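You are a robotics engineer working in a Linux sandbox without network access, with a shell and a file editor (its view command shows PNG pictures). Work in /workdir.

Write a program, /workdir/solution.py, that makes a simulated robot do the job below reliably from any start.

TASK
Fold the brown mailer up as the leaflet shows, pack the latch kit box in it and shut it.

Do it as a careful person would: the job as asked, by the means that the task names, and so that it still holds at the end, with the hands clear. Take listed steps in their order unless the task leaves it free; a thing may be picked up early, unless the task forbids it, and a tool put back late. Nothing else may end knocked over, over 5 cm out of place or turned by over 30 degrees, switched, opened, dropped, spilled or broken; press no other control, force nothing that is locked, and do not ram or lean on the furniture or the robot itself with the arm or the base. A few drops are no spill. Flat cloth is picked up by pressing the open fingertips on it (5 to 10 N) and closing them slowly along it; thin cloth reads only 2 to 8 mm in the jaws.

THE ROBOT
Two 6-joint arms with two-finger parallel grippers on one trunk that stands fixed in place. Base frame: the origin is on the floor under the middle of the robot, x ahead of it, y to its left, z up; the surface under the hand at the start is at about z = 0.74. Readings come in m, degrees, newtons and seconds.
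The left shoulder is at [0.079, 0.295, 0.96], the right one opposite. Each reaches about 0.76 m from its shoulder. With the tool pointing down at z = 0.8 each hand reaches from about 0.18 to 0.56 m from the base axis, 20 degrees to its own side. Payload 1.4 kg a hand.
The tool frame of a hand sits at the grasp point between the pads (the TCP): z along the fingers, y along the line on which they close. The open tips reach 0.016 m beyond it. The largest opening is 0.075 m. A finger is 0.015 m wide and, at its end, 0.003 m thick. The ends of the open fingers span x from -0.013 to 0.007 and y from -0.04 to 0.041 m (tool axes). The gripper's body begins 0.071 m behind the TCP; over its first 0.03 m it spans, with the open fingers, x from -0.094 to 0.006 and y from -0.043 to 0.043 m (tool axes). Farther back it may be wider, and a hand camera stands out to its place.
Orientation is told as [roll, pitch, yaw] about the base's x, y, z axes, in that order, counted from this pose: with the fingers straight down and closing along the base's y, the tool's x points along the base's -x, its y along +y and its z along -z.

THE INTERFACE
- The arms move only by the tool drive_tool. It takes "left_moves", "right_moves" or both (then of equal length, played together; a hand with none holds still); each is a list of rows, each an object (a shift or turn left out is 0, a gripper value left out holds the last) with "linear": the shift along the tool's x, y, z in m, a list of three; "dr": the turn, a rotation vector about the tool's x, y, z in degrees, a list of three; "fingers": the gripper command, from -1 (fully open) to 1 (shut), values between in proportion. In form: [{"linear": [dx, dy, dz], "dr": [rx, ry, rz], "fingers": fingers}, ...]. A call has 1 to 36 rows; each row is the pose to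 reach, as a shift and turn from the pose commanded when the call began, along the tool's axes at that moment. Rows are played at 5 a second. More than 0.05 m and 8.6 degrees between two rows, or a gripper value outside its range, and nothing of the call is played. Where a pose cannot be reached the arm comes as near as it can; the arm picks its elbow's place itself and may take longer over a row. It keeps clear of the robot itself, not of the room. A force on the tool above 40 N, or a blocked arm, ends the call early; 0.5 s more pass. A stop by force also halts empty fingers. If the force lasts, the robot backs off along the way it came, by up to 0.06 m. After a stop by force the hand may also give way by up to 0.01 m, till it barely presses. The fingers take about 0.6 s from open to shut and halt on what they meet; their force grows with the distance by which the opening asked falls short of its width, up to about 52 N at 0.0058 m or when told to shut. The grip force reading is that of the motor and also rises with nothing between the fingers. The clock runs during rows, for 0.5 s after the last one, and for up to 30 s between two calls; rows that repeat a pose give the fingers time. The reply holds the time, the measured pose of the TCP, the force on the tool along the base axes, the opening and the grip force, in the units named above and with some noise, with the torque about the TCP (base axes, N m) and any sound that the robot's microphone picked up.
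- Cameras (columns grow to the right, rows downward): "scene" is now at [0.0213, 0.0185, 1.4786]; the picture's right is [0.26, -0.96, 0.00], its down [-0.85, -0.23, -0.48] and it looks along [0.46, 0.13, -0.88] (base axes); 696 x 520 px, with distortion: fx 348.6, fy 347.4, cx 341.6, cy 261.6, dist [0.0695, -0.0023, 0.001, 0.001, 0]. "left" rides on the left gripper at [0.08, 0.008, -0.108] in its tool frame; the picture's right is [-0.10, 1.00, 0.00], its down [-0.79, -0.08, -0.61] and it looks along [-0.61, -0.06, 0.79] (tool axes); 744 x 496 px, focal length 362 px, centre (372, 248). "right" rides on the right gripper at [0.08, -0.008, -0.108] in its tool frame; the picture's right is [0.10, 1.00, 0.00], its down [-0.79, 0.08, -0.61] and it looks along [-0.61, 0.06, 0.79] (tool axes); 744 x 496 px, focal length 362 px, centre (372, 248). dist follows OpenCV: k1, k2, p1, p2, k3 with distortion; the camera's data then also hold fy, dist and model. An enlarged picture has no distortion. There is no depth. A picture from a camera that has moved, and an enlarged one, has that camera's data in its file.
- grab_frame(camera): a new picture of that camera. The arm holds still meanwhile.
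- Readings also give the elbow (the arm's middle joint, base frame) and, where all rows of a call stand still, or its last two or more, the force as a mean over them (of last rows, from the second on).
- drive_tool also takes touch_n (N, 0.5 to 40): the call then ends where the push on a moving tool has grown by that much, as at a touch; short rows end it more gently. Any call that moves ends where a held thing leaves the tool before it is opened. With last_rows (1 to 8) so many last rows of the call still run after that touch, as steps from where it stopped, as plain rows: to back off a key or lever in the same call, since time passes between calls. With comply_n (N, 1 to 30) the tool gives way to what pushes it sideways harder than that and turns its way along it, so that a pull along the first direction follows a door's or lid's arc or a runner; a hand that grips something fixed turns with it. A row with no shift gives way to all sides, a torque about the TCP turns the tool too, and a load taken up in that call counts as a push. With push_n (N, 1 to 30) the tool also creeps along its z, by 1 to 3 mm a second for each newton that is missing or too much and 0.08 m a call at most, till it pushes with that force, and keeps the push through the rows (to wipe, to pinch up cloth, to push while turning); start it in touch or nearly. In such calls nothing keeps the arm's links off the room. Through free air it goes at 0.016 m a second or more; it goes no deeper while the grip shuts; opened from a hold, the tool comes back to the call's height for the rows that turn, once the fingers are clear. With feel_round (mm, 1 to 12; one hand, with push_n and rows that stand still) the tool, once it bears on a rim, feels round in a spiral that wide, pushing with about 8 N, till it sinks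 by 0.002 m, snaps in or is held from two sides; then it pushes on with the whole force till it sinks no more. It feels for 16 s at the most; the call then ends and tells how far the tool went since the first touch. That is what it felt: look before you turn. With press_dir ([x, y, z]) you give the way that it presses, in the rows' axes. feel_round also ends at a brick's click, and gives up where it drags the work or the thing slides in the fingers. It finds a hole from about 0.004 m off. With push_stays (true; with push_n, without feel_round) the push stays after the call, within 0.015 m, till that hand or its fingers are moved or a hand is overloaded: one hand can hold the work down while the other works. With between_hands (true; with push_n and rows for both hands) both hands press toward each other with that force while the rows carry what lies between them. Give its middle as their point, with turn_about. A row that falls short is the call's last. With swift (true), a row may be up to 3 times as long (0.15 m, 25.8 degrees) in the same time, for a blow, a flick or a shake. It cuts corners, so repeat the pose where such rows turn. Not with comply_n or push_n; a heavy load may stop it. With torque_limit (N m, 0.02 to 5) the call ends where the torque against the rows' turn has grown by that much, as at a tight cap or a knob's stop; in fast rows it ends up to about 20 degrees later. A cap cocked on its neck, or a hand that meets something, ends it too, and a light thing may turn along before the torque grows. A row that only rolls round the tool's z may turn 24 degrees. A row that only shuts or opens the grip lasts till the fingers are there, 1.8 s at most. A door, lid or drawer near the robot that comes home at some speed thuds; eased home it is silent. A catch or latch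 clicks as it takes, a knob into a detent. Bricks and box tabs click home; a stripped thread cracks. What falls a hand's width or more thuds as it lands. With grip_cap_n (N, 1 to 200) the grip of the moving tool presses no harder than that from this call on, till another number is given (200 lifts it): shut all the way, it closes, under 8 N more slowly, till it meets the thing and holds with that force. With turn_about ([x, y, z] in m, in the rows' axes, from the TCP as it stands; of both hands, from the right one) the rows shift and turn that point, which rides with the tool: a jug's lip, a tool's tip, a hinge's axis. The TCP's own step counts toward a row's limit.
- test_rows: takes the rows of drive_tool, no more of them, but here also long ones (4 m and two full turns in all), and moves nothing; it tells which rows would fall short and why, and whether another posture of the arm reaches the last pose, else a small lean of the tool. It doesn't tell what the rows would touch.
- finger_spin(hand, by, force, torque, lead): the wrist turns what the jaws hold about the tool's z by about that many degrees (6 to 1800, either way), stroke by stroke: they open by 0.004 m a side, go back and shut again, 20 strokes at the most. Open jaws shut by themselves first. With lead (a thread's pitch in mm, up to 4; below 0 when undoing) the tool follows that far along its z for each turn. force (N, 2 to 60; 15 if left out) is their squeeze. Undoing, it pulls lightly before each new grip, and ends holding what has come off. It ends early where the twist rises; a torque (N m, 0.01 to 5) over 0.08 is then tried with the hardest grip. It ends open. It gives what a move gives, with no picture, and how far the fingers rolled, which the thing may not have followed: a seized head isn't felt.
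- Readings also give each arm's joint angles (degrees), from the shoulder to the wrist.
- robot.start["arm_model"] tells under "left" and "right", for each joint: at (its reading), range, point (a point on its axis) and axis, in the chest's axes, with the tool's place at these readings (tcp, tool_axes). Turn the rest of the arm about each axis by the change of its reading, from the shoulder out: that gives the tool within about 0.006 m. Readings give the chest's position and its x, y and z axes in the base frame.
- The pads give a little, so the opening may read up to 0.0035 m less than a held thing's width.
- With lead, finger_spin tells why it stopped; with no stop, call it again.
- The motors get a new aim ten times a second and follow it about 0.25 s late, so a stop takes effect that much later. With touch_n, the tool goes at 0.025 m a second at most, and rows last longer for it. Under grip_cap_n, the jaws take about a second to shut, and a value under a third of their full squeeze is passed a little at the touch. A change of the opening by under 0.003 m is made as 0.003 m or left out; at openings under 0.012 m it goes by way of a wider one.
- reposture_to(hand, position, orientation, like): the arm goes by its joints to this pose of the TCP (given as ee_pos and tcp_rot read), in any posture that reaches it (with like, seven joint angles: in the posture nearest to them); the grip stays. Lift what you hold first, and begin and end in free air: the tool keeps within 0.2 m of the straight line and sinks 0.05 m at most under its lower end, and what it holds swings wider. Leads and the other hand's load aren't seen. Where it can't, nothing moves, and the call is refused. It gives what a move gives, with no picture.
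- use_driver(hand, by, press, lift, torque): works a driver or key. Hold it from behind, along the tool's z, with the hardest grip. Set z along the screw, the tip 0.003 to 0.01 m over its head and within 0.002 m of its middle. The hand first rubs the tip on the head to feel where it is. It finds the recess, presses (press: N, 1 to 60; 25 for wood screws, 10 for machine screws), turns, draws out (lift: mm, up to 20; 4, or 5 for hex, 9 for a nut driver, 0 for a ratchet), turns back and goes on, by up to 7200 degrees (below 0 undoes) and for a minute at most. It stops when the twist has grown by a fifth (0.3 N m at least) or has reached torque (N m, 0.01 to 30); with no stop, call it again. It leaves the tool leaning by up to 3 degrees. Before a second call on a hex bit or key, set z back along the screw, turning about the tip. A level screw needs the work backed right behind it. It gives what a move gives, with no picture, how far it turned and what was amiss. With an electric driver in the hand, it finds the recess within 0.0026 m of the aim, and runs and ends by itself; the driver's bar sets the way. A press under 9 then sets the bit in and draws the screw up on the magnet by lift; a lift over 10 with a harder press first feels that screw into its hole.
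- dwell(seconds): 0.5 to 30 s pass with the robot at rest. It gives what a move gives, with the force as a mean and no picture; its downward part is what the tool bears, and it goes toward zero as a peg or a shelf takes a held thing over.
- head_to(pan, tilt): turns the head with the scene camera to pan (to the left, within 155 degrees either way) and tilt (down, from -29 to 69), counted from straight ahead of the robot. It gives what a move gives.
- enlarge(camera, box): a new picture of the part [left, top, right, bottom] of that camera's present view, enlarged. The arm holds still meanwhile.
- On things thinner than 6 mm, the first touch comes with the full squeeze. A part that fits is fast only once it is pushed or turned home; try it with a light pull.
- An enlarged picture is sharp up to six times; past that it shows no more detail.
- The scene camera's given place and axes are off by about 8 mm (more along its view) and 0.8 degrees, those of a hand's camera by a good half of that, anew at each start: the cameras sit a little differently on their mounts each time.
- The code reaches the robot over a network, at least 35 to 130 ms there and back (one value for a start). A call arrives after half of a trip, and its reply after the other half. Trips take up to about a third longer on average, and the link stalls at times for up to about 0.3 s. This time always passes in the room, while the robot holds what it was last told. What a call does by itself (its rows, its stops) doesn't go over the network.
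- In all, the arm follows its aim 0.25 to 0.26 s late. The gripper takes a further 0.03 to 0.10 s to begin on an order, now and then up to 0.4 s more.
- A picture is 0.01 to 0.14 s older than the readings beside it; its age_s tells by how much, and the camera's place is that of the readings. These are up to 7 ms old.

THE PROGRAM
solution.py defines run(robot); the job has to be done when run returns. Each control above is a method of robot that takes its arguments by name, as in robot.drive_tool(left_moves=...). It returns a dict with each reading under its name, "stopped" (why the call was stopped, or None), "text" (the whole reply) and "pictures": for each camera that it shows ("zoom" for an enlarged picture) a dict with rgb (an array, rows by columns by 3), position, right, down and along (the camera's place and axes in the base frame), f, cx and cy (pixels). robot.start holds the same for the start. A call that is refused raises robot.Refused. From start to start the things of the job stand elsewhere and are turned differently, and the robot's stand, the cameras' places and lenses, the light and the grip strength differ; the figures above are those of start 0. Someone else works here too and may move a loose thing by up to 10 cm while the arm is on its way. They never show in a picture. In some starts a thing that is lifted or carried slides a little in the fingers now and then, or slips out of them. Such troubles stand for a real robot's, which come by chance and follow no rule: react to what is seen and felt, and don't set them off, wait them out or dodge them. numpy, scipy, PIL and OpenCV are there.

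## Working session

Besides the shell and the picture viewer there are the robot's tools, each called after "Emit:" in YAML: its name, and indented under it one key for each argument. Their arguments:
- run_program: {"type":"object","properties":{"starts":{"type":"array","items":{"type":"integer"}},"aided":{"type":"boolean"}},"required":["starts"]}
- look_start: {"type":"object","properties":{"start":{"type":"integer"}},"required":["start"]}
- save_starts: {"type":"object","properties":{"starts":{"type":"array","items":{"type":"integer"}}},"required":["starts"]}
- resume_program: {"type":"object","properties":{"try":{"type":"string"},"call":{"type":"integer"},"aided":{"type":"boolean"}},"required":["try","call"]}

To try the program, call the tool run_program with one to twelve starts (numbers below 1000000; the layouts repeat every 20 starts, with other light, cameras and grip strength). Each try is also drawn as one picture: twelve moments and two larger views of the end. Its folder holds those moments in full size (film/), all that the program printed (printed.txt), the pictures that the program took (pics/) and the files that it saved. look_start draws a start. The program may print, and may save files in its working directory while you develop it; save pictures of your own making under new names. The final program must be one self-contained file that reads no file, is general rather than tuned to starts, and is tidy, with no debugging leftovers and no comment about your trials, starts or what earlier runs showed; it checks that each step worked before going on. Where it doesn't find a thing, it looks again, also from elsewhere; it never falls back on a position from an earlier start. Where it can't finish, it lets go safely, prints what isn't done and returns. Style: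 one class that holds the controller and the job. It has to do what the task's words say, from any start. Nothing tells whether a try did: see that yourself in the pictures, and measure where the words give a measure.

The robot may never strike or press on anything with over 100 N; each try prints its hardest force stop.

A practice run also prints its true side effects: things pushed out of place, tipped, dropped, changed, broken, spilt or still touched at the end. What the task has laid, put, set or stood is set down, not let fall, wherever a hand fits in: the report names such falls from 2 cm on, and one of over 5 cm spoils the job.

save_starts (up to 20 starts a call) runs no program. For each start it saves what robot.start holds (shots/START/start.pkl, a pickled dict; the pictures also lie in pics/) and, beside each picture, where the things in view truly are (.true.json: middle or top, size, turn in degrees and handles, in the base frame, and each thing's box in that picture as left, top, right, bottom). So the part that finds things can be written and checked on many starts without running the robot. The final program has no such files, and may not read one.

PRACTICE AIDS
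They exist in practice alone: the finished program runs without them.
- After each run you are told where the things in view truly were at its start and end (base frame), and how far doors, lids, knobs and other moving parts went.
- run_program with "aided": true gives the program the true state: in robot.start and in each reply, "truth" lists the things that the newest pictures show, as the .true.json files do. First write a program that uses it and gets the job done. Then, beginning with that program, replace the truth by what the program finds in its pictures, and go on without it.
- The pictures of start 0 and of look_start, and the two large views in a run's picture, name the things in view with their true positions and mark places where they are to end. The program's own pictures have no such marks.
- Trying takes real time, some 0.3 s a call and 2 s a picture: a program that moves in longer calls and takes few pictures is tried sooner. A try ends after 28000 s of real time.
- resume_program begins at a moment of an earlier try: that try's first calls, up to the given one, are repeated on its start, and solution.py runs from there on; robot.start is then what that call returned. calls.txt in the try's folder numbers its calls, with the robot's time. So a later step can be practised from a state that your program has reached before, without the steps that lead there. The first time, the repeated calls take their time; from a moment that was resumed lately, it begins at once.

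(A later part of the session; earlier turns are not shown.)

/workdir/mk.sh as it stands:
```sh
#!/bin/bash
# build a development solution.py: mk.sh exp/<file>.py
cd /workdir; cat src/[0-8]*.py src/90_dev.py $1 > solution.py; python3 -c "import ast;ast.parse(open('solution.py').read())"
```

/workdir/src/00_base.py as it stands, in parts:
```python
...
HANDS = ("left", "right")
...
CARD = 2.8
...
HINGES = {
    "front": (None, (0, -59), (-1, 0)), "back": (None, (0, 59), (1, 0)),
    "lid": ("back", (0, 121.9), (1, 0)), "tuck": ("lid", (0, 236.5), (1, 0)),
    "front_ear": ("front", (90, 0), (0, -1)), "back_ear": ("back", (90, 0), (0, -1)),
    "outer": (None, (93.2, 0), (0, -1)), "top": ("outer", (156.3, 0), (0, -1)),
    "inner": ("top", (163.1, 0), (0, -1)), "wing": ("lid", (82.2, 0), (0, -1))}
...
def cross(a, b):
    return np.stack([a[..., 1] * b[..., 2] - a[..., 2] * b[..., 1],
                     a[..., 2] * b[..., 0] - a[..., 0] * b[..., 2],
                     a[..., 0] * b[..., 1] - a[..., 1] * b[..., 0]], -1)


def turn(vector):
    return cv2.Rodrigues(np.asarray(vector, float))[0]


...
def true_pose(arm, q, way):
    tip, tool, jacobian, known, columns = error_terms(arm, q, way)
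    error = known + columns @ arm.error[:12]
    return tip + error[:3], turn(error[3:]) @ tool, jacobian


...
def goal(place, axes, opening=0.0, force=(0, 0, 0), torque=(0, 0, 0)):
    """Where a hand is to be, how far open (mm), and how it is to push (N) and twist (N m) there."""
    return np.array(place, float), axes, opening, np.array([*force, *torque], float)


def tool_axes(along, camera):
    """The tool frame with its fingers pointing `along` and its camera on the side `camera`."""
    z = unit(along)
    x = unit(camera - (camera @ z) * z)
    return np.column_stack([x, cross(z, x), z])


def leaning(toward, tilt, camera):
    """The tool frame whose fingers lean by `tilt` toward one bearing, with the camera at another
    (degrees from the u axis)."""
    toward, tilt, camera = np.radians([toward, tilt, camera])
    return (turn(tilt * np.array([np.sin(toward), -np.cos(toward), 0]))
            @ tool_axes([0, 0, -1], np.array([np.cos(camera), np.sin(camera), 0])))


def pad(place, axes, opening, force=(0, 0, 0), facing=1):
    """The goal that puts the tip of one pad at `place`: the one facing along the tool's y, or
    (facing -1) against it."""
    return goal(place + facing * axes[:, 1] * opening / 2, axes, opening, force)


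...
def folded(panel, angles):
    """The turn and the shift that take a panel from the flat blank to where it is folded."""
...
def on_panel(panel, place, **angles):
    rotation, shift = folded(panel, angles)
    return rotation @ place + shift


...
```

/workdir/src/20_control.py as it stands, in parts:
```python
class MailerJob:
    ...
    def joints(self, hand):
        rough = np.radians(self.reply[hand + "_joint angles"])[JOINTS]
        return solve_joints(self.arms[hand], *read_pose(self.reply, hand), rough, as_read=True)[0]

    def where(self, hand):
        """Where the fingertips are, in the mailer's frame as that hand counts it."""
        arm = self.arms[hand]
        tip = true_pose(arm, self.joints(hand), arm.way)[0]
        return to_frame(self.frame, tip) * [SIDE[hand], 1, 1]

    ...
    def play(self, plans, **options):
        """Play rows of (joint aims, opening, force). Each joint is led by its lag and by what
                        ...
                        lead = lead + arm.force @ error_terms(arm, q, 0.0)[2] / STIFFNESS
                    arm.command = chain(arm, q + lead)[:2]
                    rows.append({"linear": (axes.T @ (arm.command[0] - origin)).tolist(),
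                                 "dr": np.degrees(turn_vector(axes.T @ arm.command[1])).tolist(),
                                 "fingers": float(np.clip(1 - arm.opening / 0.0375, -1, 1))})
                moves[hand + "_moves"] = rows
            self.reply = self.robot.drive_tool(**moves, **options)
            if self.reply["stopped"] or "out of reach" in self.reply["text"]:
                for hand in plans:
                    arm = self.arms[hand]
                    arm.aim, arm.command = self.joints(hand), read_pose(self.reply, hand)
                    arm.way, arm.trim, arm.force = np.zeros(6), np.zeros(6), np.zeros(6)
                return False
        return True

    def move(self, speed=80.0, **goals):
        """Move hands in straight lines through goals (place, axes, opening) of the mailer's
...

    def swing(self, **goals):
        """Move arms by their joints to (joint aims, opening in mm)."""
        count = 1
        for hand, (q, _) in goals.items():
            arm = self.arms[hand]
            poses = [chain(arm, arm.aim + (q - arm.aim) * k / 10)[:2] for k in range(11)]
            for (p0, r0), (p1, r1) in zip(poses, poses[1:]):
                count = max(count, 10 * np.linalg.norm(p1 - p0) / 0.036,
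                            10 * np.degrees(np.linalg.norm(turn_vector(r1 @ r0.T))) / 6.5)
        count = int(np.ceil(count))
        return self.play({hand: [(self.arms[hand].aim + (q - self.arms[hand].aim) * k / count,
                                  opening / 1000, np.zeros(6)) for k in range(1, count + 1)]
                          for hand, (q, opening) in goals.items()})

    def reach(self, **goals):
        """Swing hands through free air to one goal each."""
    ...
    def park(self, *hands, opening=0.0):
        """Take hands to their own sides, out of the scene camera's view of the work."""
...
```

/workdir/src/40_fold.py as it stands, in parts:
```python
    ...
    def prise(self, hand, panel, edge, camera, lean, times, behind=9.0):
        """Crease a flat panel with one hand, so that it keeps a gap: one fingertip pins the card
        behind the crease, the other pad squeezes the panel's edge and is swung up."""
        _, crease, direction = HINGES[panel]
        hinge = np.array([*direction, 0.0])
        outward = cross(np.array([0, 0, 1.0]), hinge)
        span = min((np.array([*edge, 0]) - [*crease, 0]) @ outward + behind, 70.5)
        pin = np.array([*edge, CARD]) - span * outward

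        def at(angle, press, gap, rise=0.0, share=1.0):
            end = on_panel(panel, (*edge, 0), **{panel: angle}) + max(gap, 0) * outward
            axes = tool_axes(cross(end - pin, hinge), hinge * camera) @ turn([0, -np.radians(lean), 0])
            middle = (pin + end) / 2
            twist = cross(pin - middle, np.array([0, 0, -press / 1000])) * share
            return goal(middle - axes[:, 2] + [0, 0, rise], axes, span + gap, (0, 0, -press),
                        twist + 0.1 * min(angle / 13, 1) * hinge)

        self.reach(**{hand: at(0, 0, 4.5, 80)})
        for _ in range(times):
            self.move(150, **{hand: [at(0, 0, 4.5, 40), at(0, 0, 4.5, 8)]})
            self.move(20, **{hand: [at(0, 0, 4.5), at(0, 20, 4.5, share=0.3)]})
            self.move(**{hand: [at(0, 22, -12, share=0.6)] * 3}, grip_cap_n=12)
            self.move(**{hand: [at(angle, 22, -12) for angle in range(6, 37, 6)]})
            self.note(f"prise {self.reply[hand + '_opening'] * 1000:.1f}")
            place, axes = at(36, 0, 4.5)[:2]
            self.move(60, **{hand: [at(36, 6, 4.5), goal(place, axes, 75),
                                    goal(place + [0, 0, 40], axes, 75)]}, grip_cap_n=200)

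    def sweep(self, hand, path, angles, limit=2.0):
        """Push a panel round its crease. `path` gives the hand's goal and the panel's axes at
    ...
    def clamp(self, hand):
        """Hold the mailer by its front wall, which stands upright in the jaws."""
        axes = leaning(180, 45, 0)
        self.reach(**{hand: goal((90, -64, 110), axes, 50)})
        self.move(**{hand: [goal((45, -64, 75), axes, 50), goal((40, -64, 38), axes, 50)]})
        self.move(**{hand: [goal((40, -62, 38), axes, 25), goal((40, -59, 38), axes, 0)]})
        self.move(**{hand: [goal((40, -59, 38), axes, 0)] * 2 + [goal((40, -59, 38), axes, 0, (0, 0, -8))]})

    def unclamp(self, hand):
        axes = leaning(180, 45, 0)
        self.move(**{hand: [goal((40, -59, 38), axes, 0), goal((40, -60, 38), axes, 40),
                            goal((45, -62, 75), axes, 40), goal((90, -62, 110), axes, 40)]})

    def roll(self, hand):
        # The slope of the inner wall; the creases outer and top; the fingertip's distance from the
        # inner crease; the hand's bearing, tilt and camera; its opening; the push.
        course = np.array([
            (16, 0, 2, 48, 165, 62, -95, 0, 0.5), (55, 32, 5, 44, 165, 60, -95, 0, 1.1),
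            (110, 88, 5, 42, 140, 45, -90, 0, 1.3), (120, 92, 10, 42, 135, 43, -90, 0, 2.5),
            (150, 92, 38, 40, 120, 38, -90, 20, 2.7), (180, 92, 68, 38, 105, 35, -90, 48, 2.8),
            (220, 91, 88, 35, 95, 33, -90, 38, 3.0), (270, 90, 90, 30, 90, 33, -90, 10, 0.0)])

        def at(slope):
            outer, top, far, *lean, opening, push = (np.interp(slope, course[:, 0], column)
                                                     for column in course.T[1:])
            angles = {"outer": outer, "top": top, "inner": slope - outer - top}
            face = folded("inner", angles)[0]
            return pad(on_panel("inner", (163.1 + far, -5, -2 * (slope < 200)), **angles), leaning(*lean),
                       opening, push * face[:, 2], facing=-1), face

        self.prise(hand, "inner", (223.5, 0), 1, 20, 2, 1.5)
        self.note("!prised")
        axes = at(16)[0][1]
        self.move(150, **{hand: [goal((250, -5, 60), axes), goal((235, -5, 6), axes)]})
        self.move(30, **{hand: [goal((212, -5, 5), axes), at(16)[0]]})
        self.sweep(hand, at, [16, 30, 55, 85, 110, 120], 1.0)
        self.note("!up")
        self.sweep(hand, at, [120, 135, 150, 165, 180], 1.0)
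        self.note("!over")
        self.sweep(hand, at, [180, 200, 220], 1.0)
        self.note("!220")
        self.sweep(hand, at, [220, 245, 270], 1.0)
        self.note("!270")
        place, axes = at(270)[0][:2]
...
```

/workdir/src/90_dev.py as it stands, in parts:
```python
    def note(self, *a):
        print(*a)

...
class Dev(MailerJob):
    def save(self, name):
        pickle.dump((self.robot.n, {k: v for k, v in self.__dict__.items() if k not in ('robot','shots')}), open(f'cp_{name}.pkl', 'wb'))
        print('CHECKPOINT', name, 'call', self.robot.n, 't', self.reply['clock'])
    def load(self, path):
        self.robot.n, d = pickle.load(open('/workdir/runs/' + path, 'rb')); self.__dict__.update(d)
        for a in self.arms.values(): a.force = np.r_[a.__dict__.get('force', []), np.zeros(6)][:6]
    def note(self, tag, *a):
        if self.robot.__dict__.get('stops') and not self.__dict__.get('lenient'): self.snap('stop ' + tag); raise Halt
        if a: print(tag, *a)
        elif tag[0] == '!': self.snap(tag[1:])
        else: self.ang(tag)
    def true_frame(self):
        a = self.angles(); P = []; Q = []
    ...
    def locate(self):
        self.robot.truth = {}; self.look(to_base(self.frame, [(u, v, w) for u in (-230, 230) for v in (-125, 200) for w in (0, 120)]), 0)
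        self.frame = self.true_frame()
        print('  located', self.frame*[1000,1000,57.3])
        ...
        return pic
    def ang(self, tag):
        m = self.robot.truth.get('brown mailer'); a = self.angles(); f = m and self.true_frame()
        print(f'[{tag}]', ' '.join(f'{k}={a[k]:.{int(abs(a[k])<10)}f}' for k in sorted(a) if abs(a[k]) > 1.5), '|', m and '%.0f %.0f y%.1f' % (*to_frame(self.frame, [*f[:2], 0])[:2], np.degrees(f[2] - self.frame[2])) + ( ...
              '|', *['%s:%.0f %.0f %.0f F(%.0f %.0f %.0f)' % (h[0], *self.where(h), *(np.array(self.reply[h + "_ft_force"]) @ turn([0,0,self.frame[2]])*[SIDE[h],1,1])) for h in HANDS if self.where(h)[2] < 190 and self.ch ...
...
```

View /workdir/v/a.png

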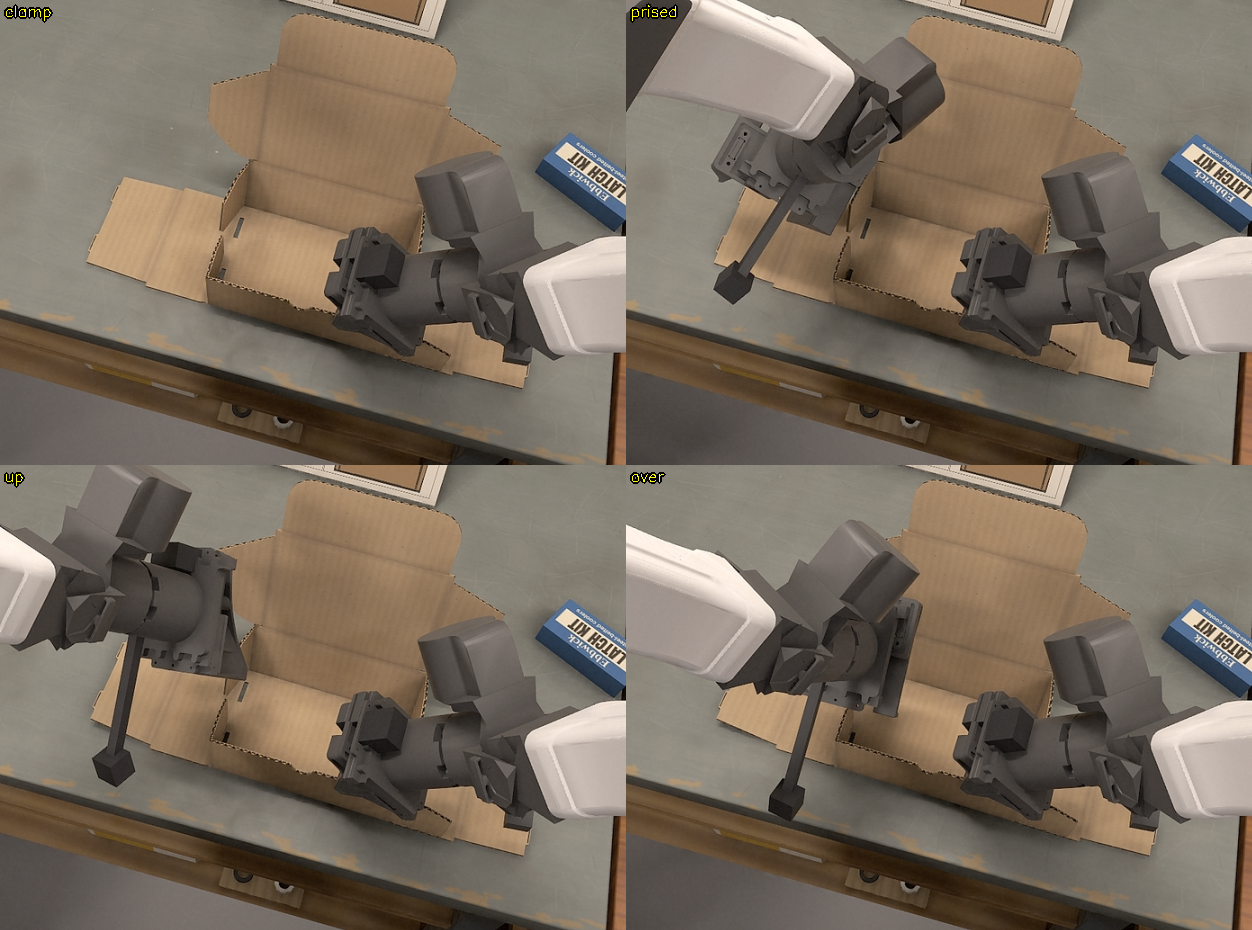

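```bash
cd /workdir; ls -la exp; cat exp/s5.py | head -50; cat exp/s7.py | head -60
```

```text
total 88
drwxr-xr-x  2 agent agent 4096 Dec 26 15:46 .
drwxr-xr-x 10 agent agent 4096 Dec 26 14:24 ..
-rw-r--r--  1 agent agent  334 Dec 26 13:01 cal.py
-rw-r--r--  1 agent agent  973 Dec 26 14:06 d1.py
-rw-r--r--  1 agent agent 1216 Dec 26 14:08 d2.py
-rw-r--r--  1 agent agent  185 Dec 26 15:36 e1.py
-rw-r--r--  1 agent agent 1482 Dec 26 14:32 e2.py
-rw-r--r--  1 agent agent 1040 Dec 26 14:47 e3.py
-rw-r--r--  1 agent agent  943 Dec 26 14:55 k1.py
-rw-r--r--  1 agent agent 2444 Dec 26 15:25 k2.py
-rw-r--r--  1 agent agent  912 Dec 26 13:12 p1.py
-rw-r--r--  1 agent agent 1273 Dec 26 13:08 p2.py
-rw-r--r--  1 agent agent  329 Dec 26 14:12 prep.py
-rw-r--r--  1 agent agent  215 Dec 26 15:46 r1.py
-rw-r--r--  1 agent agent 1147 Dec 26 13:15 s1.py
-rw-r--r--  1 agent agent 1095 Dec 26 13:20 s2.py
-rw-r--r--  1 agent agent  906 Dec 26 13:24 s3.py
-rw-r--r--  1 agent agent 1602 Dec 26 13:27 s4.py
-rw-r--r--  1 agent agent 1389 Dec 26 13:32 s5.py
-rw-r--r--  1 agent agent 1509 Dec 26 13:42 s6.py
-rw-r--r--  1 agent agent  866 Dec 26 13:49 s7.py
-rw-r--r--  1 agent agent 1023 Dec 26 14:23 t1.py
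def experiment(j):
    j.load('007_start12/cp_cal.pkl')
    H=O(180,45,0); L=O(0,10,-90); f=(0,0,-16); op=40
    goto(j,right=((70,0,100),H,0),left=((-235,0,100),L,0))
    j.move(right=[G((70,0,10),H)])
    j.move(speed=30,right=[G((70,0,3.5),H),G((70,0,3.5),H,0,f)])
    def at(h,F):
        a=h/100
        return low((-223.5+h*h/230,0,h+1),O(0,10-np.degrees(a)*.3,-90),op,(F*np.cos(a*.6),0,-F*np.sin(a*.6)+min(h/5,1)))
    for F,top in ((3,15),(4,25),(6,40),(6,60)):
        j.move(left=[low((-240,0,30),L,op),low((-232,0,8),L,op)])
        j.move(speed=20,left=[low((-232,0,1),L,op,(0,0,-2)),low((-224,0,1),L,op,(0,0,-2)),low((-224,0,1),L,op,(F,0,-2))]); j.ang('push')
        j.move(speed=20,left=[at(h,F) for h in range(5,top+1,5)]); j.ang(f'lift{top}')
        j.move(speed=20,left=[at(h,F) for h in range(top-5,top//2-1,-5)]); j.ang(f'half')
        j.move(speed=20,left=[at(h,1+(F-1)*h/top*2) for h in range(top//10*5,0,-5)]+[at(5,0),low((-235,0,6),L,op)]); j.ang(f'off')
    L=O(0,55,-90); op=40
    j.move(left=[low((-245,0,10),L,op)])
    j.move(speed=20,left=[low((-235,0,2),L,op,(0,0,-1)),low((-205,0,2),L,op,(0,0,-1))]); j.ang('under')
    j.move(speed=30,left=[low((-190,0,45),L,op)]); j.snap('up45')
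    j.move(speed=30,left=[low((-160,0,75),L,op)]); j.snap('up75')
    j.move(speed=60,left=[low((-200,0,45),L,op),low((-250,0,30),L,op)]); j.snap('off')
    j.save('side')
def experiment(j):
    j.load('017_start12/cp_side.pkl')
    L=O(0,50,-90)
    def pt(a):
        t=np.radians(a); return (-93.2-48*np.cos(t)-4*np.sin(t),0,1.4+48*np.sin(t)-4*np.cos(t))
    def g(a):
        t=np.radians(a); return G(pt(a),L,0,(2.5*np.sin(t),0,2.5*np.cos(t)))
    OFF=[G((-150,0,60),L),G((-200,0,60),L)]
    j.move(speed=100,left=[G((-250,0,10),L),G((-200,0,12),L),G((-150,0,35),L)]); j.ang('30')
    for a,wait in ((70,0),(90,0),(90,0),(90,30),(110,0),(130,0),(130,30),(150,0),(170,0),(170,10)):
        j.move(speed=60,left=[G((-170,0,40),L)]+[g(b) for b in range(50,a+1,10)]); j.ang(f'to{a}')
        if wait: j.reply=j.robot.dwell(seconds=wait)
        j.move(speed=60,left=[G(pt(b),L) for b in range(a-10,49,-10)]+[G((-190,0,40),L)]); j.ang(f'   back{a} {wait}')
    for k in range(3):
        j.reply=j.robot.dwell(seconds=30); j.ang('dwell')
```

```bash
cd /workdir; python3 - <<'E'
s=open('src/40_fold.py').read()
a=s.index('        self.prise(hand, "inner"'); b=s.index('        self.sweep(hand, at, [16, 30')
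s=s[:a]+'''        self.lift_flap(hand)
        axes = at(16)[0][1]
        self.move(150, **{hand: [goal((250, -5, 60), axes), goal((235, -5, 8), axes)]})
        self.move(50, **{hand: [goal((212, -5, 8), axes), at(16)[0]]})
'''+s[b:]
s=s.replace('''    def roll(self, hand):''','''    def lift_flap(self, hand):
        """Crease a flat side flap: a pad pushes on its edge and carries it up by friction."""
        def at(angle, push, press=0.0, gap=0.0):
            face = folded("outer", {"outer": angle})[0]
            place = on_panel("outer", (223.5 + gap, 0, 0.5), outer=angle)
            force = face @ [-push, 0, min(angle / 5, 1)] - [0, 0, press]
            return pad(place, leaning(180, 10 + 0.8 * angle, -90), 40, force)

        self.reach(**{hand: pad(np.array([240, 0, 90]), leaning(180, 10, -90), 40)})
        self.move(150, **{hand: [pad(np.array([231, 0, 10]), leaning(180, 10, -90), 40)]})
        self.move(20, **{hand: [at(0, 0, 2, 6), at(0, 0, 2), at(0, 5, 2)]})
        self.note("push")
        self.move(25, **{hand: [at(angle, 5) for angle in (3, 6, 10, 15)]})
        self.note("15")
        self.move(50, **{hand: [at(angle, 4) for angle in (22, 30, 38)]})
        self.note("!38")
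        self.move(60, **{hand: [at(30, 2), at(20, 0), at(15, 0, gap=25)]})
        self.note("lifted")

    def roll(self, hand):''')
open('src/40_fold.py','w').write(s)
E
cat > exp/r1.py <<'E'
def experiment(j):
    j.load('045_start0/cp_ears.pkl')
    j.clamp('right'); j.locate(); j.save('clamp')
    j.roll('left')
    j.unclamp('right')
    j.park(*HANDS); j.note('!end'); j.locate()
    j.save('roll')
E
./mk.sh exp/r1.py
```

```text
(no output)
```

Emit:
resume_program:
  try: "045_start0"
  call: 264
  aided: true

```text
start 0: the program ran to its end; ended at 529 s after 39 calls; force stops 0; side effects: none; picture: runs/047_start0/film.png
truly, at the start (base frame, m): brown mailer middle [0.375, 0.164, 0.741], turned -127.0 degrees; latch kit box middle [0.454, -0.119, 0.754], turned -2.0 degrees; brown mailer inside top [0.379, 0.162, 0.743], turned -127.0 degrees; brown mailer front wall middle [0.303, 0.218, 0.741], turned to 0.0 degrees (shut 90.0, open 0.0); brown mailer left front ear middle [0.373, 0.311, 0.741], turned to -0.0 degrees (shut 90.0, open 0.0); brown mailer left outer wall middle [0.45, 0.264, 0.741], turned to -0.0 degrees (shut 90.0, open 0.0); brown mailer right front ear middle [0.234, 0.124, 0.741], turned to -0.0 degrees (shut 90.0, open 0.0); brown mailer right outer wall middle [0.301, 0.064, 0.741], turned to -0.0 degrees (shut 90.0, open 0.0); brown mailer back wall middle [0.448, 0.11, 0.741], turned to -0.0 degrees (shut 90.0, open 0.0); brown mailer left wall top middle [0.471, 0.292, 0.741], turned to 0.0 degrees (shut 90.0, open 0.0); brown mailer left back ear middle [0.516, 0.204, 0.741], turned to 0.0 degrees (shut 90.0, open 0.0); brown mailer right wall top middle [0.28, 0.036, 0.741], turned to 0.0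 degrees (shut 90.0, open 0.0); brown mailer left inner wall middle [0.491, 0.32, 0.741], turned to 0.0 degrees (shut 90.0, open 0.0); brown mailer right back ear middle [0.378, 0.018, 0.741], turned to 0.0 degrees (shut 90.0, open 0.0); brown mailer right inner wall middle [0.259, 0.008, 0.741], turned to 0.0 degrees (shut 90.0, open 0.0); brown mailer lid middle [0.519, 0.057, 0.741], turned to -0.0 degrees (shut 90.0, open 0.0)
truly, at the end (base frame, m): brown mailer middle [0.365, 0.031, 0.741], turned -92.0 degrees; latch kit box middle [0.551, -0.234, 0.754], turned 60.0 degrees; brown mailer inside top [0.369, 0.031, 0.743], turned -92.0 degrees; brown mailer left inner wall middle [0.372, 0.225, 0.742], turned to -0.2 degrees (shut 90.0, open 0.0); brown mailer left wall top middle [0.37, 0.191, 0.742], turned to -0.2 degrees (shut 90.0, open 0.0); brown mailer right inner wall middle [0.359, -0.163, 0.742], turned to 0.7 degrees (shut 90.0, open 0.0); brown mailer left front ear middle [0.331, 0.123, 0.775], turned to 86.9 degrees (shut 90.0, open 0.0); brown mailer left outer wall middle [0.369, 0.156, 0.742], turned to 0.4 degrees (shut 90.0, open 0.0); brown mailer left lid wing middle [0.459, 0.132, 0.859], turned to 20.6 degrees (shut 90.0, open 0.0); brown mailer left back ear middle [0.413, 0.124, 0.778], turned to 79.4 degrees (shut 90.0, open 0.0); brown mailer right wall top middle [0.36, -0.129, 0.742], turned to -0.8 degrees (shut 90.0, open 0.0); brown mailer right front ear middle [0.298, -0.083, 0.771], turned to -0.7 degrees (shut 90.0, open 0.0); ice chest middle [0.517, -0.73, 0.828], turned -90.0 degrees; brown mailer right outer wall middle [0.361, -0.094, 0.742], turned to 0.2 degrees (shut 90.0, open 0.0); brown mailer right lid wing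 middle [0.46, -0.078, 0.856], turned to 0.1 degrees (shut 90.0, open 0.0)
truly, parts that move: brown mailer front wall turns from 90 (shut) to 0 (open) degrees: 0 at the start, 0 to 90.4 on the way, 82.7 at the end; brown mailer left front ear turns from 90 (shut) to 0 (open) degrees: -0 at the start, -0 to 89.2 on the way, 86.9 at the end; brown mailer left outer wall turns from 90 (shut) to 0 (open) degrees: -0 at the start, -0 to 7.9 on the way, 0.4 at the end; brown mailer right front ear turns from 90 (shut) to 0 (open) degrees: -0 at the start, -0.7 to -0 on the way, -0.7 at the end; brown mailer right outer wall turns from 90 (shut) to 0 (open) degrees: -0 at the start, -0 to 0.2 on the way, 0.2 at the end; brown mailer back wall turns from 90 (shut) to 0 (open) degrees: -0 at the start, -0 to 71.1 on the way, 71 at the end; brown mailer left wall top turns from 90 (shut) to 0 (open) degrees: 0 at the start, -0.7 to 7.4 on the way, -0.2 at the end; brown mailer left back ear turns from 90 (shut) to 0 (open) degrees: 0 at the start, 0 to 79.6 on the way, 79.4 at the end
  located [362.3  38.3 -91.7]
CHECKPOINT clamp call 269 t 484.4
[push] B=71 F=90 eLB=80 eLF=87 eRB=85 wL=21 | 0 -0 y-0.0 | l:200 -2 5 F(5 -2 4) r:42 -61 39 F(0 0 8)
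[15] B=71 F=90 eLB=80 eLF=87 eRB=85 iL=6.9 oL=7.9 tL=7.4 wL=21 | 0 0 y-0.1 | l:195 -2 43 F(3 0 -1)
[38] B=71 F=90 eLB=80 eLF=87 eRB=85 wL=21 | 0 0 y-0.1 | l:172 -3 95 F(-2 -1 -1)
[lifted] B=71 F=90 eLB=80 eLF=87 eRB=85 wL=21 | 0 0 y-0.1 | l:223 -2 49 F(-1 -2 1)
[30 [ 1.2  4.5 -1.8]] B=71 F=90 eLB=80 eLF=87 eRB=85 wL=21 | 2 1 y-0.7 | l:202 -9 37 F(1 -0 -2)
[55 [-1.7 -1.1 -2.8]] B=71 F=90 eLB=80 eLF=87 eRB=85 wL=21 | 2 1 y-0.7 | l:179 -4 76 F(1 1 -1)
[85 [-1.8  0.2 -0.4]] B=71 F=90 eLB=80 eLF=87 eRB=85 wL=21 | 2 1 y-0.7 | l:132 -5 108 F(1 1 0)
[110 [-0.  -0.7  2.4]] B=71 F=90 eLB=80 eLF=87 eRB=85 wL=21 | 2 1 y-0.7 | l:86 -4 113 F(0 -1 -0)
[120 [-1.5  1.4 -0.5]] B=71 F=90 eLB=80 eLF=87 eRB=85 wL=21 | 2 1 y-0.7 | l:70 -6 110 F(-0 -0 -1)
[up] B=71 F=90 eLB=80 eLF=87 eRB=85 wL=21 | 2 1 y-0.7 |
[135 [ 2.   6.  -3.9]] B=71 F=90 eLB=80 eLF=87 eRB=85 wL=21 | 2 1 y-0.6 | l:65 -10 96 F(1 -0 0)
[150 [ 0.4  3.2 -3.9]] B=71 F=90 eLB=80 eLF=87 eRB=85 wL=21 | 2 1 y-0.6 | l:62 -7 86 F(2 -2 0)
[165 [ 2.2  1.1 -2.1]] B=71 F=90 eLB=80 eLF=87 eRB=85 wL=21 | 2 1 y-0.6 | l:67 -5 75 F(1 -2 -0)
[180 [ 1.   0.5 -1.9]] B=71 F=90 eLB=80 eLF=87 eRB=85 wL=21 | 2 1 y-0.6 | l:71 -4 65 F(0 -1 -1)
[over] B=71 F=90 eLB=80 eLF=87 eRB=85 wL=21 | 2 1 y-0.6 |
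[200 [  9.2  11.8 -14.4]] B=71 F=90 eLB=79 eLF=87 eRB=85 wL=21 | 2 1 y-0.6 | l:85 -16 42 F(0 -1 -0)
[220 [ 3.3  3.4 -9.2]] B=71 F=90 eLB=79 eLF=87 eRB=85 wL=21 | 2 1 y-0.6 | l:85 -8 37 F(0 1 -0)
[220] B=71 F=90 eLB=79 eLF=87 eRB=85 wL=21 | 2 1 y-0.6 |
[245 [ -0.7   7.2 -12.4]] B=71 F=90 eLB=79 eLF=87 eRB=85 wL=21 | 2 1 y-0.6 | l:94 -12 30 F(-0 1 1)
[270 [-2.  -0.9  0.7]] B=71 F=90 eLB=79 eLF=87 eRB=85 wL=21 | 2 1 y-0.6 | l:89 -4 32 F(-1 1 1)
[270] B=71 F=90 eLB=79 eLF=87 eRB=85 wL=21 | 2 1 y-0.6 |
[squeezed 0.0021] B=71 F=90 eLB=79 eLF=89 eRB=85 wL=21 | 1 1 y-0.5 |
[rolled] B=71 F=90 eLB=79 eLF=87 eRB=85 wL=21 | 1 1 y-0.5 | l:91 -26 104 F(0 -0 -1)
[end] eLB=79 eLF=87 wL=21 | 1 1 y-0.4 |
  located [363.3  37.2 -92.1]
CHECKPOINT roll call 303 t 528.5
```

```bash
cd /workdir; cat > exp/r2.py <<'E'
def experiment(j):
    j.load('047_start0/cp_clamp.pkl')
    hand='left'; panel='inner'; edge=(223.5,0); camera=1
    for behind,lean in ((1.5,20),(5,20),(9,20)):
        _, crease, direction = HINGES[panel]
        hinge = np.array([*direction, 0.0])
        outward = cross(np.array([0, 0, 1.0]), hinge)
        span = min((np.array([*edge, 0]) - [*crease, 0]) @ outward + behind, 70.5)
        pin = np.array([*edge, CARD]) - span * outward
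        def at(angle, press, gap, rise=0.0, share=1.0):
            end = on_panel(panel, (*edge, 0), **{panel: angle}) + max(gap, 0) * outward
            axes = tool_axes(cross(end - pin, hinge), hinge * camera) @ turn([0, -np.radians(lean), 0])
            middle = (pin + end) / 2
            twist = cross(pin - middle, np.array([0, 0, -press / 1000])) * share
            return goal(middle - axes[:, 2] + [0, 0, rise], axes, span + gap, (0, 0, -press), twist + 0.1 * min(angle / 13, 1) * hinge)
        def n(t):
            a=j.arms[hand]; R=true_pose(a,j.joints(hand),a.way)[1]; y=R[:,1]; j._last={}
            j.note(f"{t} op {j.reply['left_opening']*1000:.1f} slope {np.degrees(np.arcsin(y[2])):.1f} {j.where(hand)}")
        j.reach(**{hand: at(0, 0, 4.5, 80)})
        j.move(150, **{hand: [at(0, 0, 4.5, 40), at(0, 0, 4.5, 8)]})
        j.move(20, **{hand: [at(0, 0, 4.5), at(0, 20, 4.5, share=0.3)]}); n(f'down {at(0,0,4.5)[0]}')
        j.move(**{hand: [at(0, 22, -12, share=0.6)] * 3}, grip_cap_n=12); n('sq')
        for a in (12,24,36):
            j.move(**{hand: [at(angle, 22, -12) for angle in (a-6,a)]}); n(a)
        place, axes = at(36, 0, 4.5)[:2]
        j.move(60, **{hand: [at(36, 6, 4.5), goal(place, axes, 75), goal(place + [0, 0, 40], axes, 75)]}, grip_cap_n=200); j.note('off')
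E
./mk.sh exp/r2.py; python3 - <<'E'
s=open('/workdir/src/90_dev.py').read()
s=s.replace("' '.join(f'{k}={a[k]:.{int(abs(a[k])<10)}f}' for k in sorted(a) if abs(a[k]) > 1.5)","' '.join(f'{k}={a[k]:.{int(abs(a[k])<10)}f}' for k in sorted(a) if (abs(a[k]) > 1.5 if full else abs(a[k] - old.get(k, 0)) > 1) and not old.update({k: a[k]}))")
s=s.replace("    def ang(self, tag):\n","    def ang(self, tag, full=False):\n        old = self.__dict__.setdefault('_old', {})\n")
s=s.replace("        self.ang(tag)\n        return pic","        self.ang(tag, True)\n        return pic")
open('/workdir/src/90_dev.py','w').write(s)
E
./mk.sh exp/r2.py
```

```text
(no output)
```

Emit:
resume_program:
  try: "047_start0"
  call: 269
  aided: true

```text
start 0: the program ran to its end; ended at 528 s after 24 calls; force stops 0; side effects: spares mailer front is still touched; picture: runs/048_start0/film.png
truly, at the start (base frame, m): brown mailer middle [0.375, 0.164, 0.741], turned -127.0 degrees; latch kit box middle [0.454, -0.119, 0.754], turned -2.0 degrees; brown mailer inside top [0.379, 0.162, 0.743], turned -127.0 degrees; brown mailer front wall middle [0.303, 0.218, 0.741], turned to 0.0 degrees (shut 90.0, open 0.0); brown mailer left front ear middle [0.373, 0.311, 0.741], turned to -0.0 degrees (shut 90.0, open 0.0); brown mailer left outer wall middle [0.45, 0.264, 0.741], turned to -0.0 degrees (shut 90.0, open 0.0); brown mailer right front ear middle [0.234, 0.124, 0.741], turned to -0.0 degrees (shut 90.0, open 0.0); brown mailer right outer wall middle [0.301, 0.064, 0.741], turned to -0.0 degrees (shut 90.0, open 0.0); brown mailer back wall middle [0.448, 0.11, 0.741], turned to -0.0 degrees (shut 90.0, open 0.0); brown mailer left wall top middle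 [0.471, 0.292, 0.741], turned to 0.0 degrees (shut 90.0, open 0.0); brown mailer left back ear middle [0.516, 0.204, 0.741], turned to 0.0 degrees (shut 90.0, open 0.0); brown mailer right wall top middle [0.28, 0.036, 0.741], turned to 0.0 degrees (shut 90.0, open 0.0); brown mailer left inner wall middle [0.491, 0.32, 0.741], turned to 0.0 degrees (shut 90.0, open 0.0); brown mailer right back ear middle [0.378, 0.018, 0.741], turned to 0.0 degrees (shut 90.0, open 0.0); brown mailer right inner wall middle [0.259, 0.008, 0.741], turned to 0.0 degrees (shut 90.0, open 0.0); brown mailer lid middle [0.519, 0.057, 0.741], turned to -0.0 degrees (shut 90.0, open 0.0)
truly, at the end (base frame, m): brown mailer middle [0.364, 0.033, 0.741], turned -91.0 degrees; latch kit box middle [0.551, -0.234, 0.754], turned 60.0 degrees; brown mailer inside top [0.368, 0.032, 0.743], turned -91.0 degrees; brown mailer front wall middle [0.305, 0.034, 0.773], turned to 90.2 degrees (shut 90.0, open 0.0); brown mailer right front ear middle [0.303, -0.082, 0.772], turned to -0.7 degrees (shut 90.0, open 0.0); brown mailer left inner wall middle [0.369, 0.227, 0.742], turned to -0.8 degrees (shut 90.0, open 0.0); brown mailer left wall top middle [0.368, 0.192, 0.742], turned to 1.2 degrees (shut 90.0, open 0.0); brown mailer left outer wall middle [0.367, 0.158, 0.742], turned to -0.0 degrees (shut 90.0, open 0.0); brown mailer left front ear middle [0.334, 0.125, 0.772], turned to 86.8 degrees (shut 90.0, open 0.0); brown mailer left back ear middle [0.41, 0.126, 0.778], turned to 79.6 degrees (shut 90.0, open 0.0); brown mailer right outer wall middle [0.362, -0.092, 0.742], turned to 0.2 degrees (shut 90.0, open 0.0); brown mailer right back ear middle [0.406, -0.061, 0.778], turned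 to 84.7 degrees (shut 90.0, open 0.0); brown mailer left lid wing middle [0.456, 0.134, 0.859], turned to 20.6 degrees (shut 90.0, open 0.0); brown mailer right wall top middle [0.361, -0.127, 0.742], turned to -0.8 degrees (shut 90.0, open 0.0); brown mailer back wall middle [0.433, 0.031, 0.772], turned to 71.7 degrees (shut 90.0, open 0.0); brown mailer right inner wall middle [0.36, -0.162, 0.742], turned to 0.7 degrees (shut 90.0, open 0.0)
truly, parts that move: brown mailer front wall turns from 90 (shut) to 0 (open) degrees: 0 at the start, 0 to 90.2 on the way, 90.2 at the end; brown mailer left front ear turns from 90 (shut) to 0 (open) degrees: -0 at the start, -0 to 86.9 on the way, 86.8 at the end; brown mailer left outer wall turns from 90 (shut) to 0 (open) degrees: -0 at the start, -0.2 to 0.1 on the way, -0 at the end; brown mailer right front ear turns from 90 (shut) to 0 (open) degrees: -0 at the start, -0.7 to -0 on the way, -0.7 at the end; brown mailer right outer wall turns from 90 (shut) to 0 (open) degrees: -0 at the start, -0 to 0.2 on the way, 0.2 at the end; brown mailer back wall turns from 90 (shut) to 0 (open) degrees: -0 at the start, -0 to 71.7 on the way, 71.7 at the end; brown mailer left wall top turns from 90 (shut) to 0 (open) degrees: 0 at the start, -0.7 to 9.7 on the way, 1.2 at the end; brown mailer left back ear turns from 90 (shut) to 0 (open) degrees: 0 at the start, 0 to 81.3 on the way, 79.6 at the end
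[down [194.8  -0.3   2.3] op 66.6 slope -1.8 [198.5  -5.6   0.1]] B=71 F=90 eLB=80 eLF=87 eRB=85 wL=21 | 0 0 y0.0 | l:199 -6 0 F(-0 1 20) r:41 -61 39 F(-0 -1 8)
[sq op 65.0 slope -1.6 [197.8  -7.6  -0.8]]  | -0 0 y0.1 | l:198 -8 -1 F(-1 -1 20) r:41 -61 39 F(-1 -1 7)
[12 op 55.4 slope 8.9 [191.6  -5.9   5.7]]  | -0 0 y0.1 | l:192 -6 6 F(-1 -1 20) r:41 -61 39 F(-2 -1 8)
[24 op 48.6 slope 19.8 [185.9  -3.9   9.9]]  | -0 0 y0.1 | l:186 -4 10 F(-1 -1 19) r:41 -61 39 F(-0 -1 9)
[36 op 48.1 slope 31.1 [182.2  -3.4  13.9]] eLB=81 | -0 0 y0.1 | l:182 -3 14 F(-1 -2 20) r:41 -61 39 F(0 -1 8)
[off]  | -0 0 y0.1 | l:191 -1 60 F(0 0 -1)
[down [193.1  -0.3   2.3] op 69.9 slope -1.6 [195.8  -6.5  -0.9]]  | -0 0 y0.1 | l:196 -7 -1 F(0 1 22) r:41 -61 39 F(-1 0 7)
[sq op 64.5 slope -1.5 [194.7  -6.7  -0.9]]  | -0 0 y0.1 | l:195 -7 -1 F(1 -1 24) r:41 -61 39 F(-1 -1 8)
[12 op 55.1 slope 8.6 [189.8  -4.7   5.3]]  | -0 0 y0.1 | l:190 -5 5 F(-0 -0 22) r:41 -61 39 F(-0 -1 9)
[24 op 54.6 slope 19.5 [186.8  -3.7  10.7]]  | -0 0 y0.1 | l:187 -4 11 F(-0 -1 20) r:41 -61 39 F(-0 -1 8)
[36 op 54.3 slope 30.3 [181.8  -2.9  15.4]]  | -0 0 y0.1 | l:182 -3 15 F(-0 -0 20) r:41 -61 39 F(-1 -1 7)
[off]  | -0 0 y0.1 | l:188 -1 61 F(1 1 -0)
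[down [191.1  -0.3   2.3] op 73.6 slope -1.6 [193.3  -5.4   0. ]]  | -0 0 y0.1 | l:193 -5 0 F(-1 -0 22) r:41 -61 40 F(-2 0 7)
[sq op 69.9 slope -1.4 [192.6  -6.   -0.2]]  | -1 0 y0.1 | l:193 -6 -0 F(-1 -1 23) r:41 -61 39 F(-1 -1 7)
[12 op 65.8 slope 8.3 [189.6  -6.    6. ]] iL=5.3 tL=4.2 | -1 0 y0.1 | l:190 -6 6 F(0 -1 22) r:41 -61 39 F(-1 0 6)
[24 op 65.0 slope 18.7 [186.2  -4.8  12.1]] iL=12 tL=9.7 | -1 0 y0.1 | l:186 -5 12 F(-1 -0 19) r:41 -61 39 F(-0 -1 9)
[36 op 56.9 slope 28.7 [180.1  -3.9  15.2]] iL=-0.8 tL=1.1 | -1 0 y0.1 | l:180 -4 15 F(0 -0 21) r:41 -61 40 F(-1 -1 8)
[off]  | -1 0 y0.2 | l:187 -1 59 F(0 0 -1)
```

```bash
cd /workdir; python3 - <<'E'
s=open('src/20_control.py').read()
s=s.replace('''    def swing(self, **goals):''','''    def grip(self, hand, opening, cap=200):
        """Set a hand's jaws (mm), squeezing with `cap` N at most, and tell where they halt."""
        arm = self.arms[hand]
        self.play({hand: [(arm.aim, opening / 1000, arm.force)]}, grip_cap_n=cap)
        return self.reply[hand + "_opening"] * 1000

    def swing(self, **goals):''')
open('src/20_control.py','w').write(s)
s=open('src/40_fold.py').read()
s=s.replace('''            self.move(20, **{hand: [at(0, 0, 4.5), at(0, 20, 4.5, share=0.3)]})
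            self.move(**{hand: [at(0, 22, -12, share=0.6)] * 3}, grip_cap_n=12)
''','''            self.move(20, **{hand: [at(0, 0, 4.5), at(0, 20, 4.5, share=0.3)]})
            self.note(f"grip {self.grip(hand, span - 12, 12):.1f} of {span}")
            self.move(**{hand: [at(0, 22, -12, share=0.6)]})
            self.note(f"then {self.reply[hand + '_opening'] * 1000:.1f}")
''')
s=s.replace('''        self.lift_flap(hand)
''','''        self.prise(hand, "inner", (223.5, 0), 1, 20, 2, 3)
        self.note("!prised")
''')
open('src/40_fold.py','w').write(s)
E
cat > exp/r1.py <<'E'
def experiment(j):
    j.load('047_start0/cp_clamp.pkl')
    j.roll('left')
    j.unclamp('right')
    j.park(*HANDS); j.note('!end'); j.locate()
    j.save('roll')
E
./mk.sh exp/r1.py
```

```text
(no output)
```

Emit:
resume_program:
  try: "047_start0"
  call: 269
  aided: true

```text
start 0: the program ran to its end; ended at 511 s after 11 calls; force stops 0; side effects: spares mailer front is still touched; spares mailer left roll is still touched; spares mailer left inner is still touched; picture: runs/049_start0/film.png
truly, at the start (base frame, m): brown mailer middle [0.375, 0.164, 0.741], turned -127.0 degrees; latch kit box middle [0.454, -0.119, 0.754], turned -2.0 degrees; brown mailer inside top [0.379, 0.162, 0.743], turned -127.0 degrees; brown mailer front wall middle [0.303, 0.218, 0.741], turned to 0.0 degrees (shut 90.0, open 0.0); brown mailer left front ear middle [0.373, 0.311, 0.741], turned to -0.0 degrees (shut 90.0, open 0.0); brown mailer left outer wall middle [0.45, 0.264, 0.741], turned to -0.0 degrees (shut 90.0, open 0.0); brown mailer right front ear middle [0.234, 0.124, 0.741], turned to -0.0 degrees (shut 90.0, open 0.0); brown mailer right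 outer wall middle [0.301, 0.064, 0.741], turned to -0.0 degrees (shut 90.0, open 0.0); brown mailer back wall middle [0.448, 0.11, 0.741], turned to -0.0 degrees (shut 90.0, open 0.0); brown mailer left wall top middle [0.471, 0.292, 0.741], turned to 0.0 degrees (shut 90.0, open 0.0); brown mailer left back ear middle [0.516, 0.204, 0.741], turned to 0.0 degrees (shut 90.0, open 0.0); brown mailer right wall top middle [0.28, 0.036, 0.741], turned to 0.0 degrees (shut 90.0, open 0.0); brown mailer left inner wall middle [0.491, 0.32, 0.741], turned to 0.0 degrees (shut 90.0, open 0.0); brown mailer right back ear middle [0.378, 0.018, 0.741], turned to 0.0 degrees (shut 90.0, open 0.0); brown mailer right inner wall middle [0.259, 0.008, 0.741], turned to 0.0 degrees (shut 90.0, open 0.0); brown mailer lid middle [0.519, 0.057, 0.741], turned to -0.0 degrees (shut 90.0, open 0.0)
truly, at the end (base frame, m): brown mailer middle [0.367, 0.034, 0.742], turned -91.0 degrees; latch kit box middle [0.551, -0.234, 0.754], turned 60.0 degrees; brown mailer inside top [0.371, 0.034, 0.744], turned -91.0 degrees; brown mailer left inner wall middle [0.372, 0.227, 0.747], turned to 10.8 degrees (shut 90.0, open 0.0); brown mailer left wall top middle [0.371, 0.193, 0.741], turned to -0.3 degrees (shut 90.0, open 0.0); brown mailer front wall middle [0.308, 0.035, 0.774], turned to 89.3 degrees (shut 90.0, open 0.0); brown mailer left outer wall middle [0.37, 0.159, 0.742], turned to -1.1 degrees (shut 90.0, open 0.0); brown mailer right front ear middle [0.304, -0.081, 0.772], turned to -0.7 degrees (shut 90.0, open 0.0); brown mailer left front ear middle [0.336, 0.126, 0.773], turned to 86.8 degrees (shut 90.0, open 0.0); brown mailer right outer wall middle [0.364, -0.091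, 0.742], turned to 0.6 degrees (shut 90.0, open 0.0); brown mailer left back ear middle [0.413, 0.127, 0.779], turned to 79.6 degrees (shut 90.0, open 0.0); brown mailer right back ear middle [0.408, -0.06, 0.779], turned to 84.7 degrees (shut 90.0, open 0.0); brown mailer right wall top middle [0.363, -0.126, 0.743], turned to -0.8 degrees (shut 90.0, open 0.0); brown mailer back wall middle [0.436, 0.032, 0.772], turned to 71.4 degrees (shut 90.0, open 0.0); brown mailer left lid wing middle [0.459, 0.135, 0.86], turned to 20.6 degrees (shut 90.0, open 0.0); brown mailer right inner wall middle [0.362, -0.16, 0.743], turned to 0.8 degrees (shut 90.0, open 0.0)
truly, parts that move: brown mailer front wall turns from 90 (shut) to 0 (open) degrees: 0 at the start, 0 to 90.1 on the way, 89.3 at the end; brown mailer left front ear turns from 90 (shut) to 0 (open) degrees: -0 at the start, -0 to 86.8 on the way, 86.8 at the end; brown mailer left outer wall turns from 90 (shut) to 0 (open) degrees: -0 at the start, -1.1 to 0.4 on the way, -1.1 at the end; brown mailer right front ear turns from 90 (shut) to 0 (open) degrees: -0 at the start, -0.7 to -0 on the way, -0.7 at the end; brown mailer right outer wall turns from 90 (shut) to 0 (open) degrees: -0 at the start, -0 to 0.7 on the way, 0.6 at the end; brown mailer back wall turns from 90 (shut) to 0 (open) degrees: -0 at the start, -0 to 71.4 on the way, 71.4 at the end; brown mailer left wall top turns from 90 (shut) to 0 (open) degrees: 0 at the start, -1.5 to 0.6 on the way, -0.3 at the end; brown mailer left back ear turns from 90 (shut) to 0 (open) degrees: 0 at the start, 0 to 80 on the way, 79.6 at the end
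[grip 61.1 of 63.400000000000006] B=71 F=90 eLB=80 eLF=87 eRB=85 wL=21 | -0 0 y0.1 | l:196 -7 -0 F(-1 -0 20) r:41 -61 39 F(-2 -0 7)
[then 61.1]  | -0 0 y0.1 |
[prise 57.7] iL=33 | -0 0 y0.1 | l:186 -4 17 F(2 -2 22)
   STOPPED call 276 stopped in row 2 (left hand): the held thing left the tool; the commanded pose is now the  []
[stop grip 58.8 of 63.400000000000006] B=71 F=89 eLB=80 eLF=87 eRB=85 iL=11 wL=21 | -2 3 y-0.0 | l:194 -7 -3 F(0 -2 29) r:38 -58 42 F(-1 0 0)
```

```bash
cd /workdir; python3 - <<'E'
s=open('src/20_control.py').read()
s=s.replace('''                for hand in plans:
                    arm = self.arms[hand]
                    arm.aim, arm.command''','''                for hand in HANDS if self.reply["stopped"] else plans:
                    arm = self.arms[hand]
                    arm.aim, arm.command''')
open('src/20_control.py','w').write(s)
s=open('src/40_fold.py').read()
s=s.replace('''            self.move(**{hand: [at(0, 22, -12, share=0.6)]})
            self.note(f"then {self.reply[hand + '_opening'] * 1000:.1f}")
            self.move(**{hand: [at(angle, 22, -12) for angle in range(6, 37, 6)]})
''','''            self.move(**{hand: [at(0, 22, -12, share=0.6)]
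                         + [at(angle, 22, -12) for angle in range(6, 37, 6)]})
''')
s=s.replace('''            self.move(60, **{hand: [at(36, 6, 4.5), goal(place, axes, 75),
                                    goal(place + [0, 0, 40], axes, 75)]}, grip_cap_n=200)
''','''            self.grip(hand, span + 4.5)
            self.move(60, **{hand: [at(36, 6, 4.5), goal(place, axes, 75),
                                    goal(place + [0, 0, 40], axes, 75)]})
''')
open('src/40_fold.py','w').write(s)
E
./mk.sh exp/r1.py; grep -n "27[0-9]" runs/049_start0/calls.txt | cut -c1-200
```

```text
165:165 270.9 s drive_tool
166:166 272.3 s drive_tool
167:167 274.6 s drive_tool
168:168 276.9 s drive_tool
169:169 277.0 s enlarge
170:170 278.4 s drive_tool
171:171 279.7 s drive_tool
270:270 486.9 s drive_tool
271:271 488.2 s drive_tool
272:272 491.2 s drive_tool
273:273 496.7 s drive_tool
274:274 497.5 s drive_tool
275:275 499.3 s drive_tool
276:276 500.7 s drive_tool
277:277 502.8 s drive_tool
278:278 505.8 s drive_tool
279:279 511.4 s drive_tool
```

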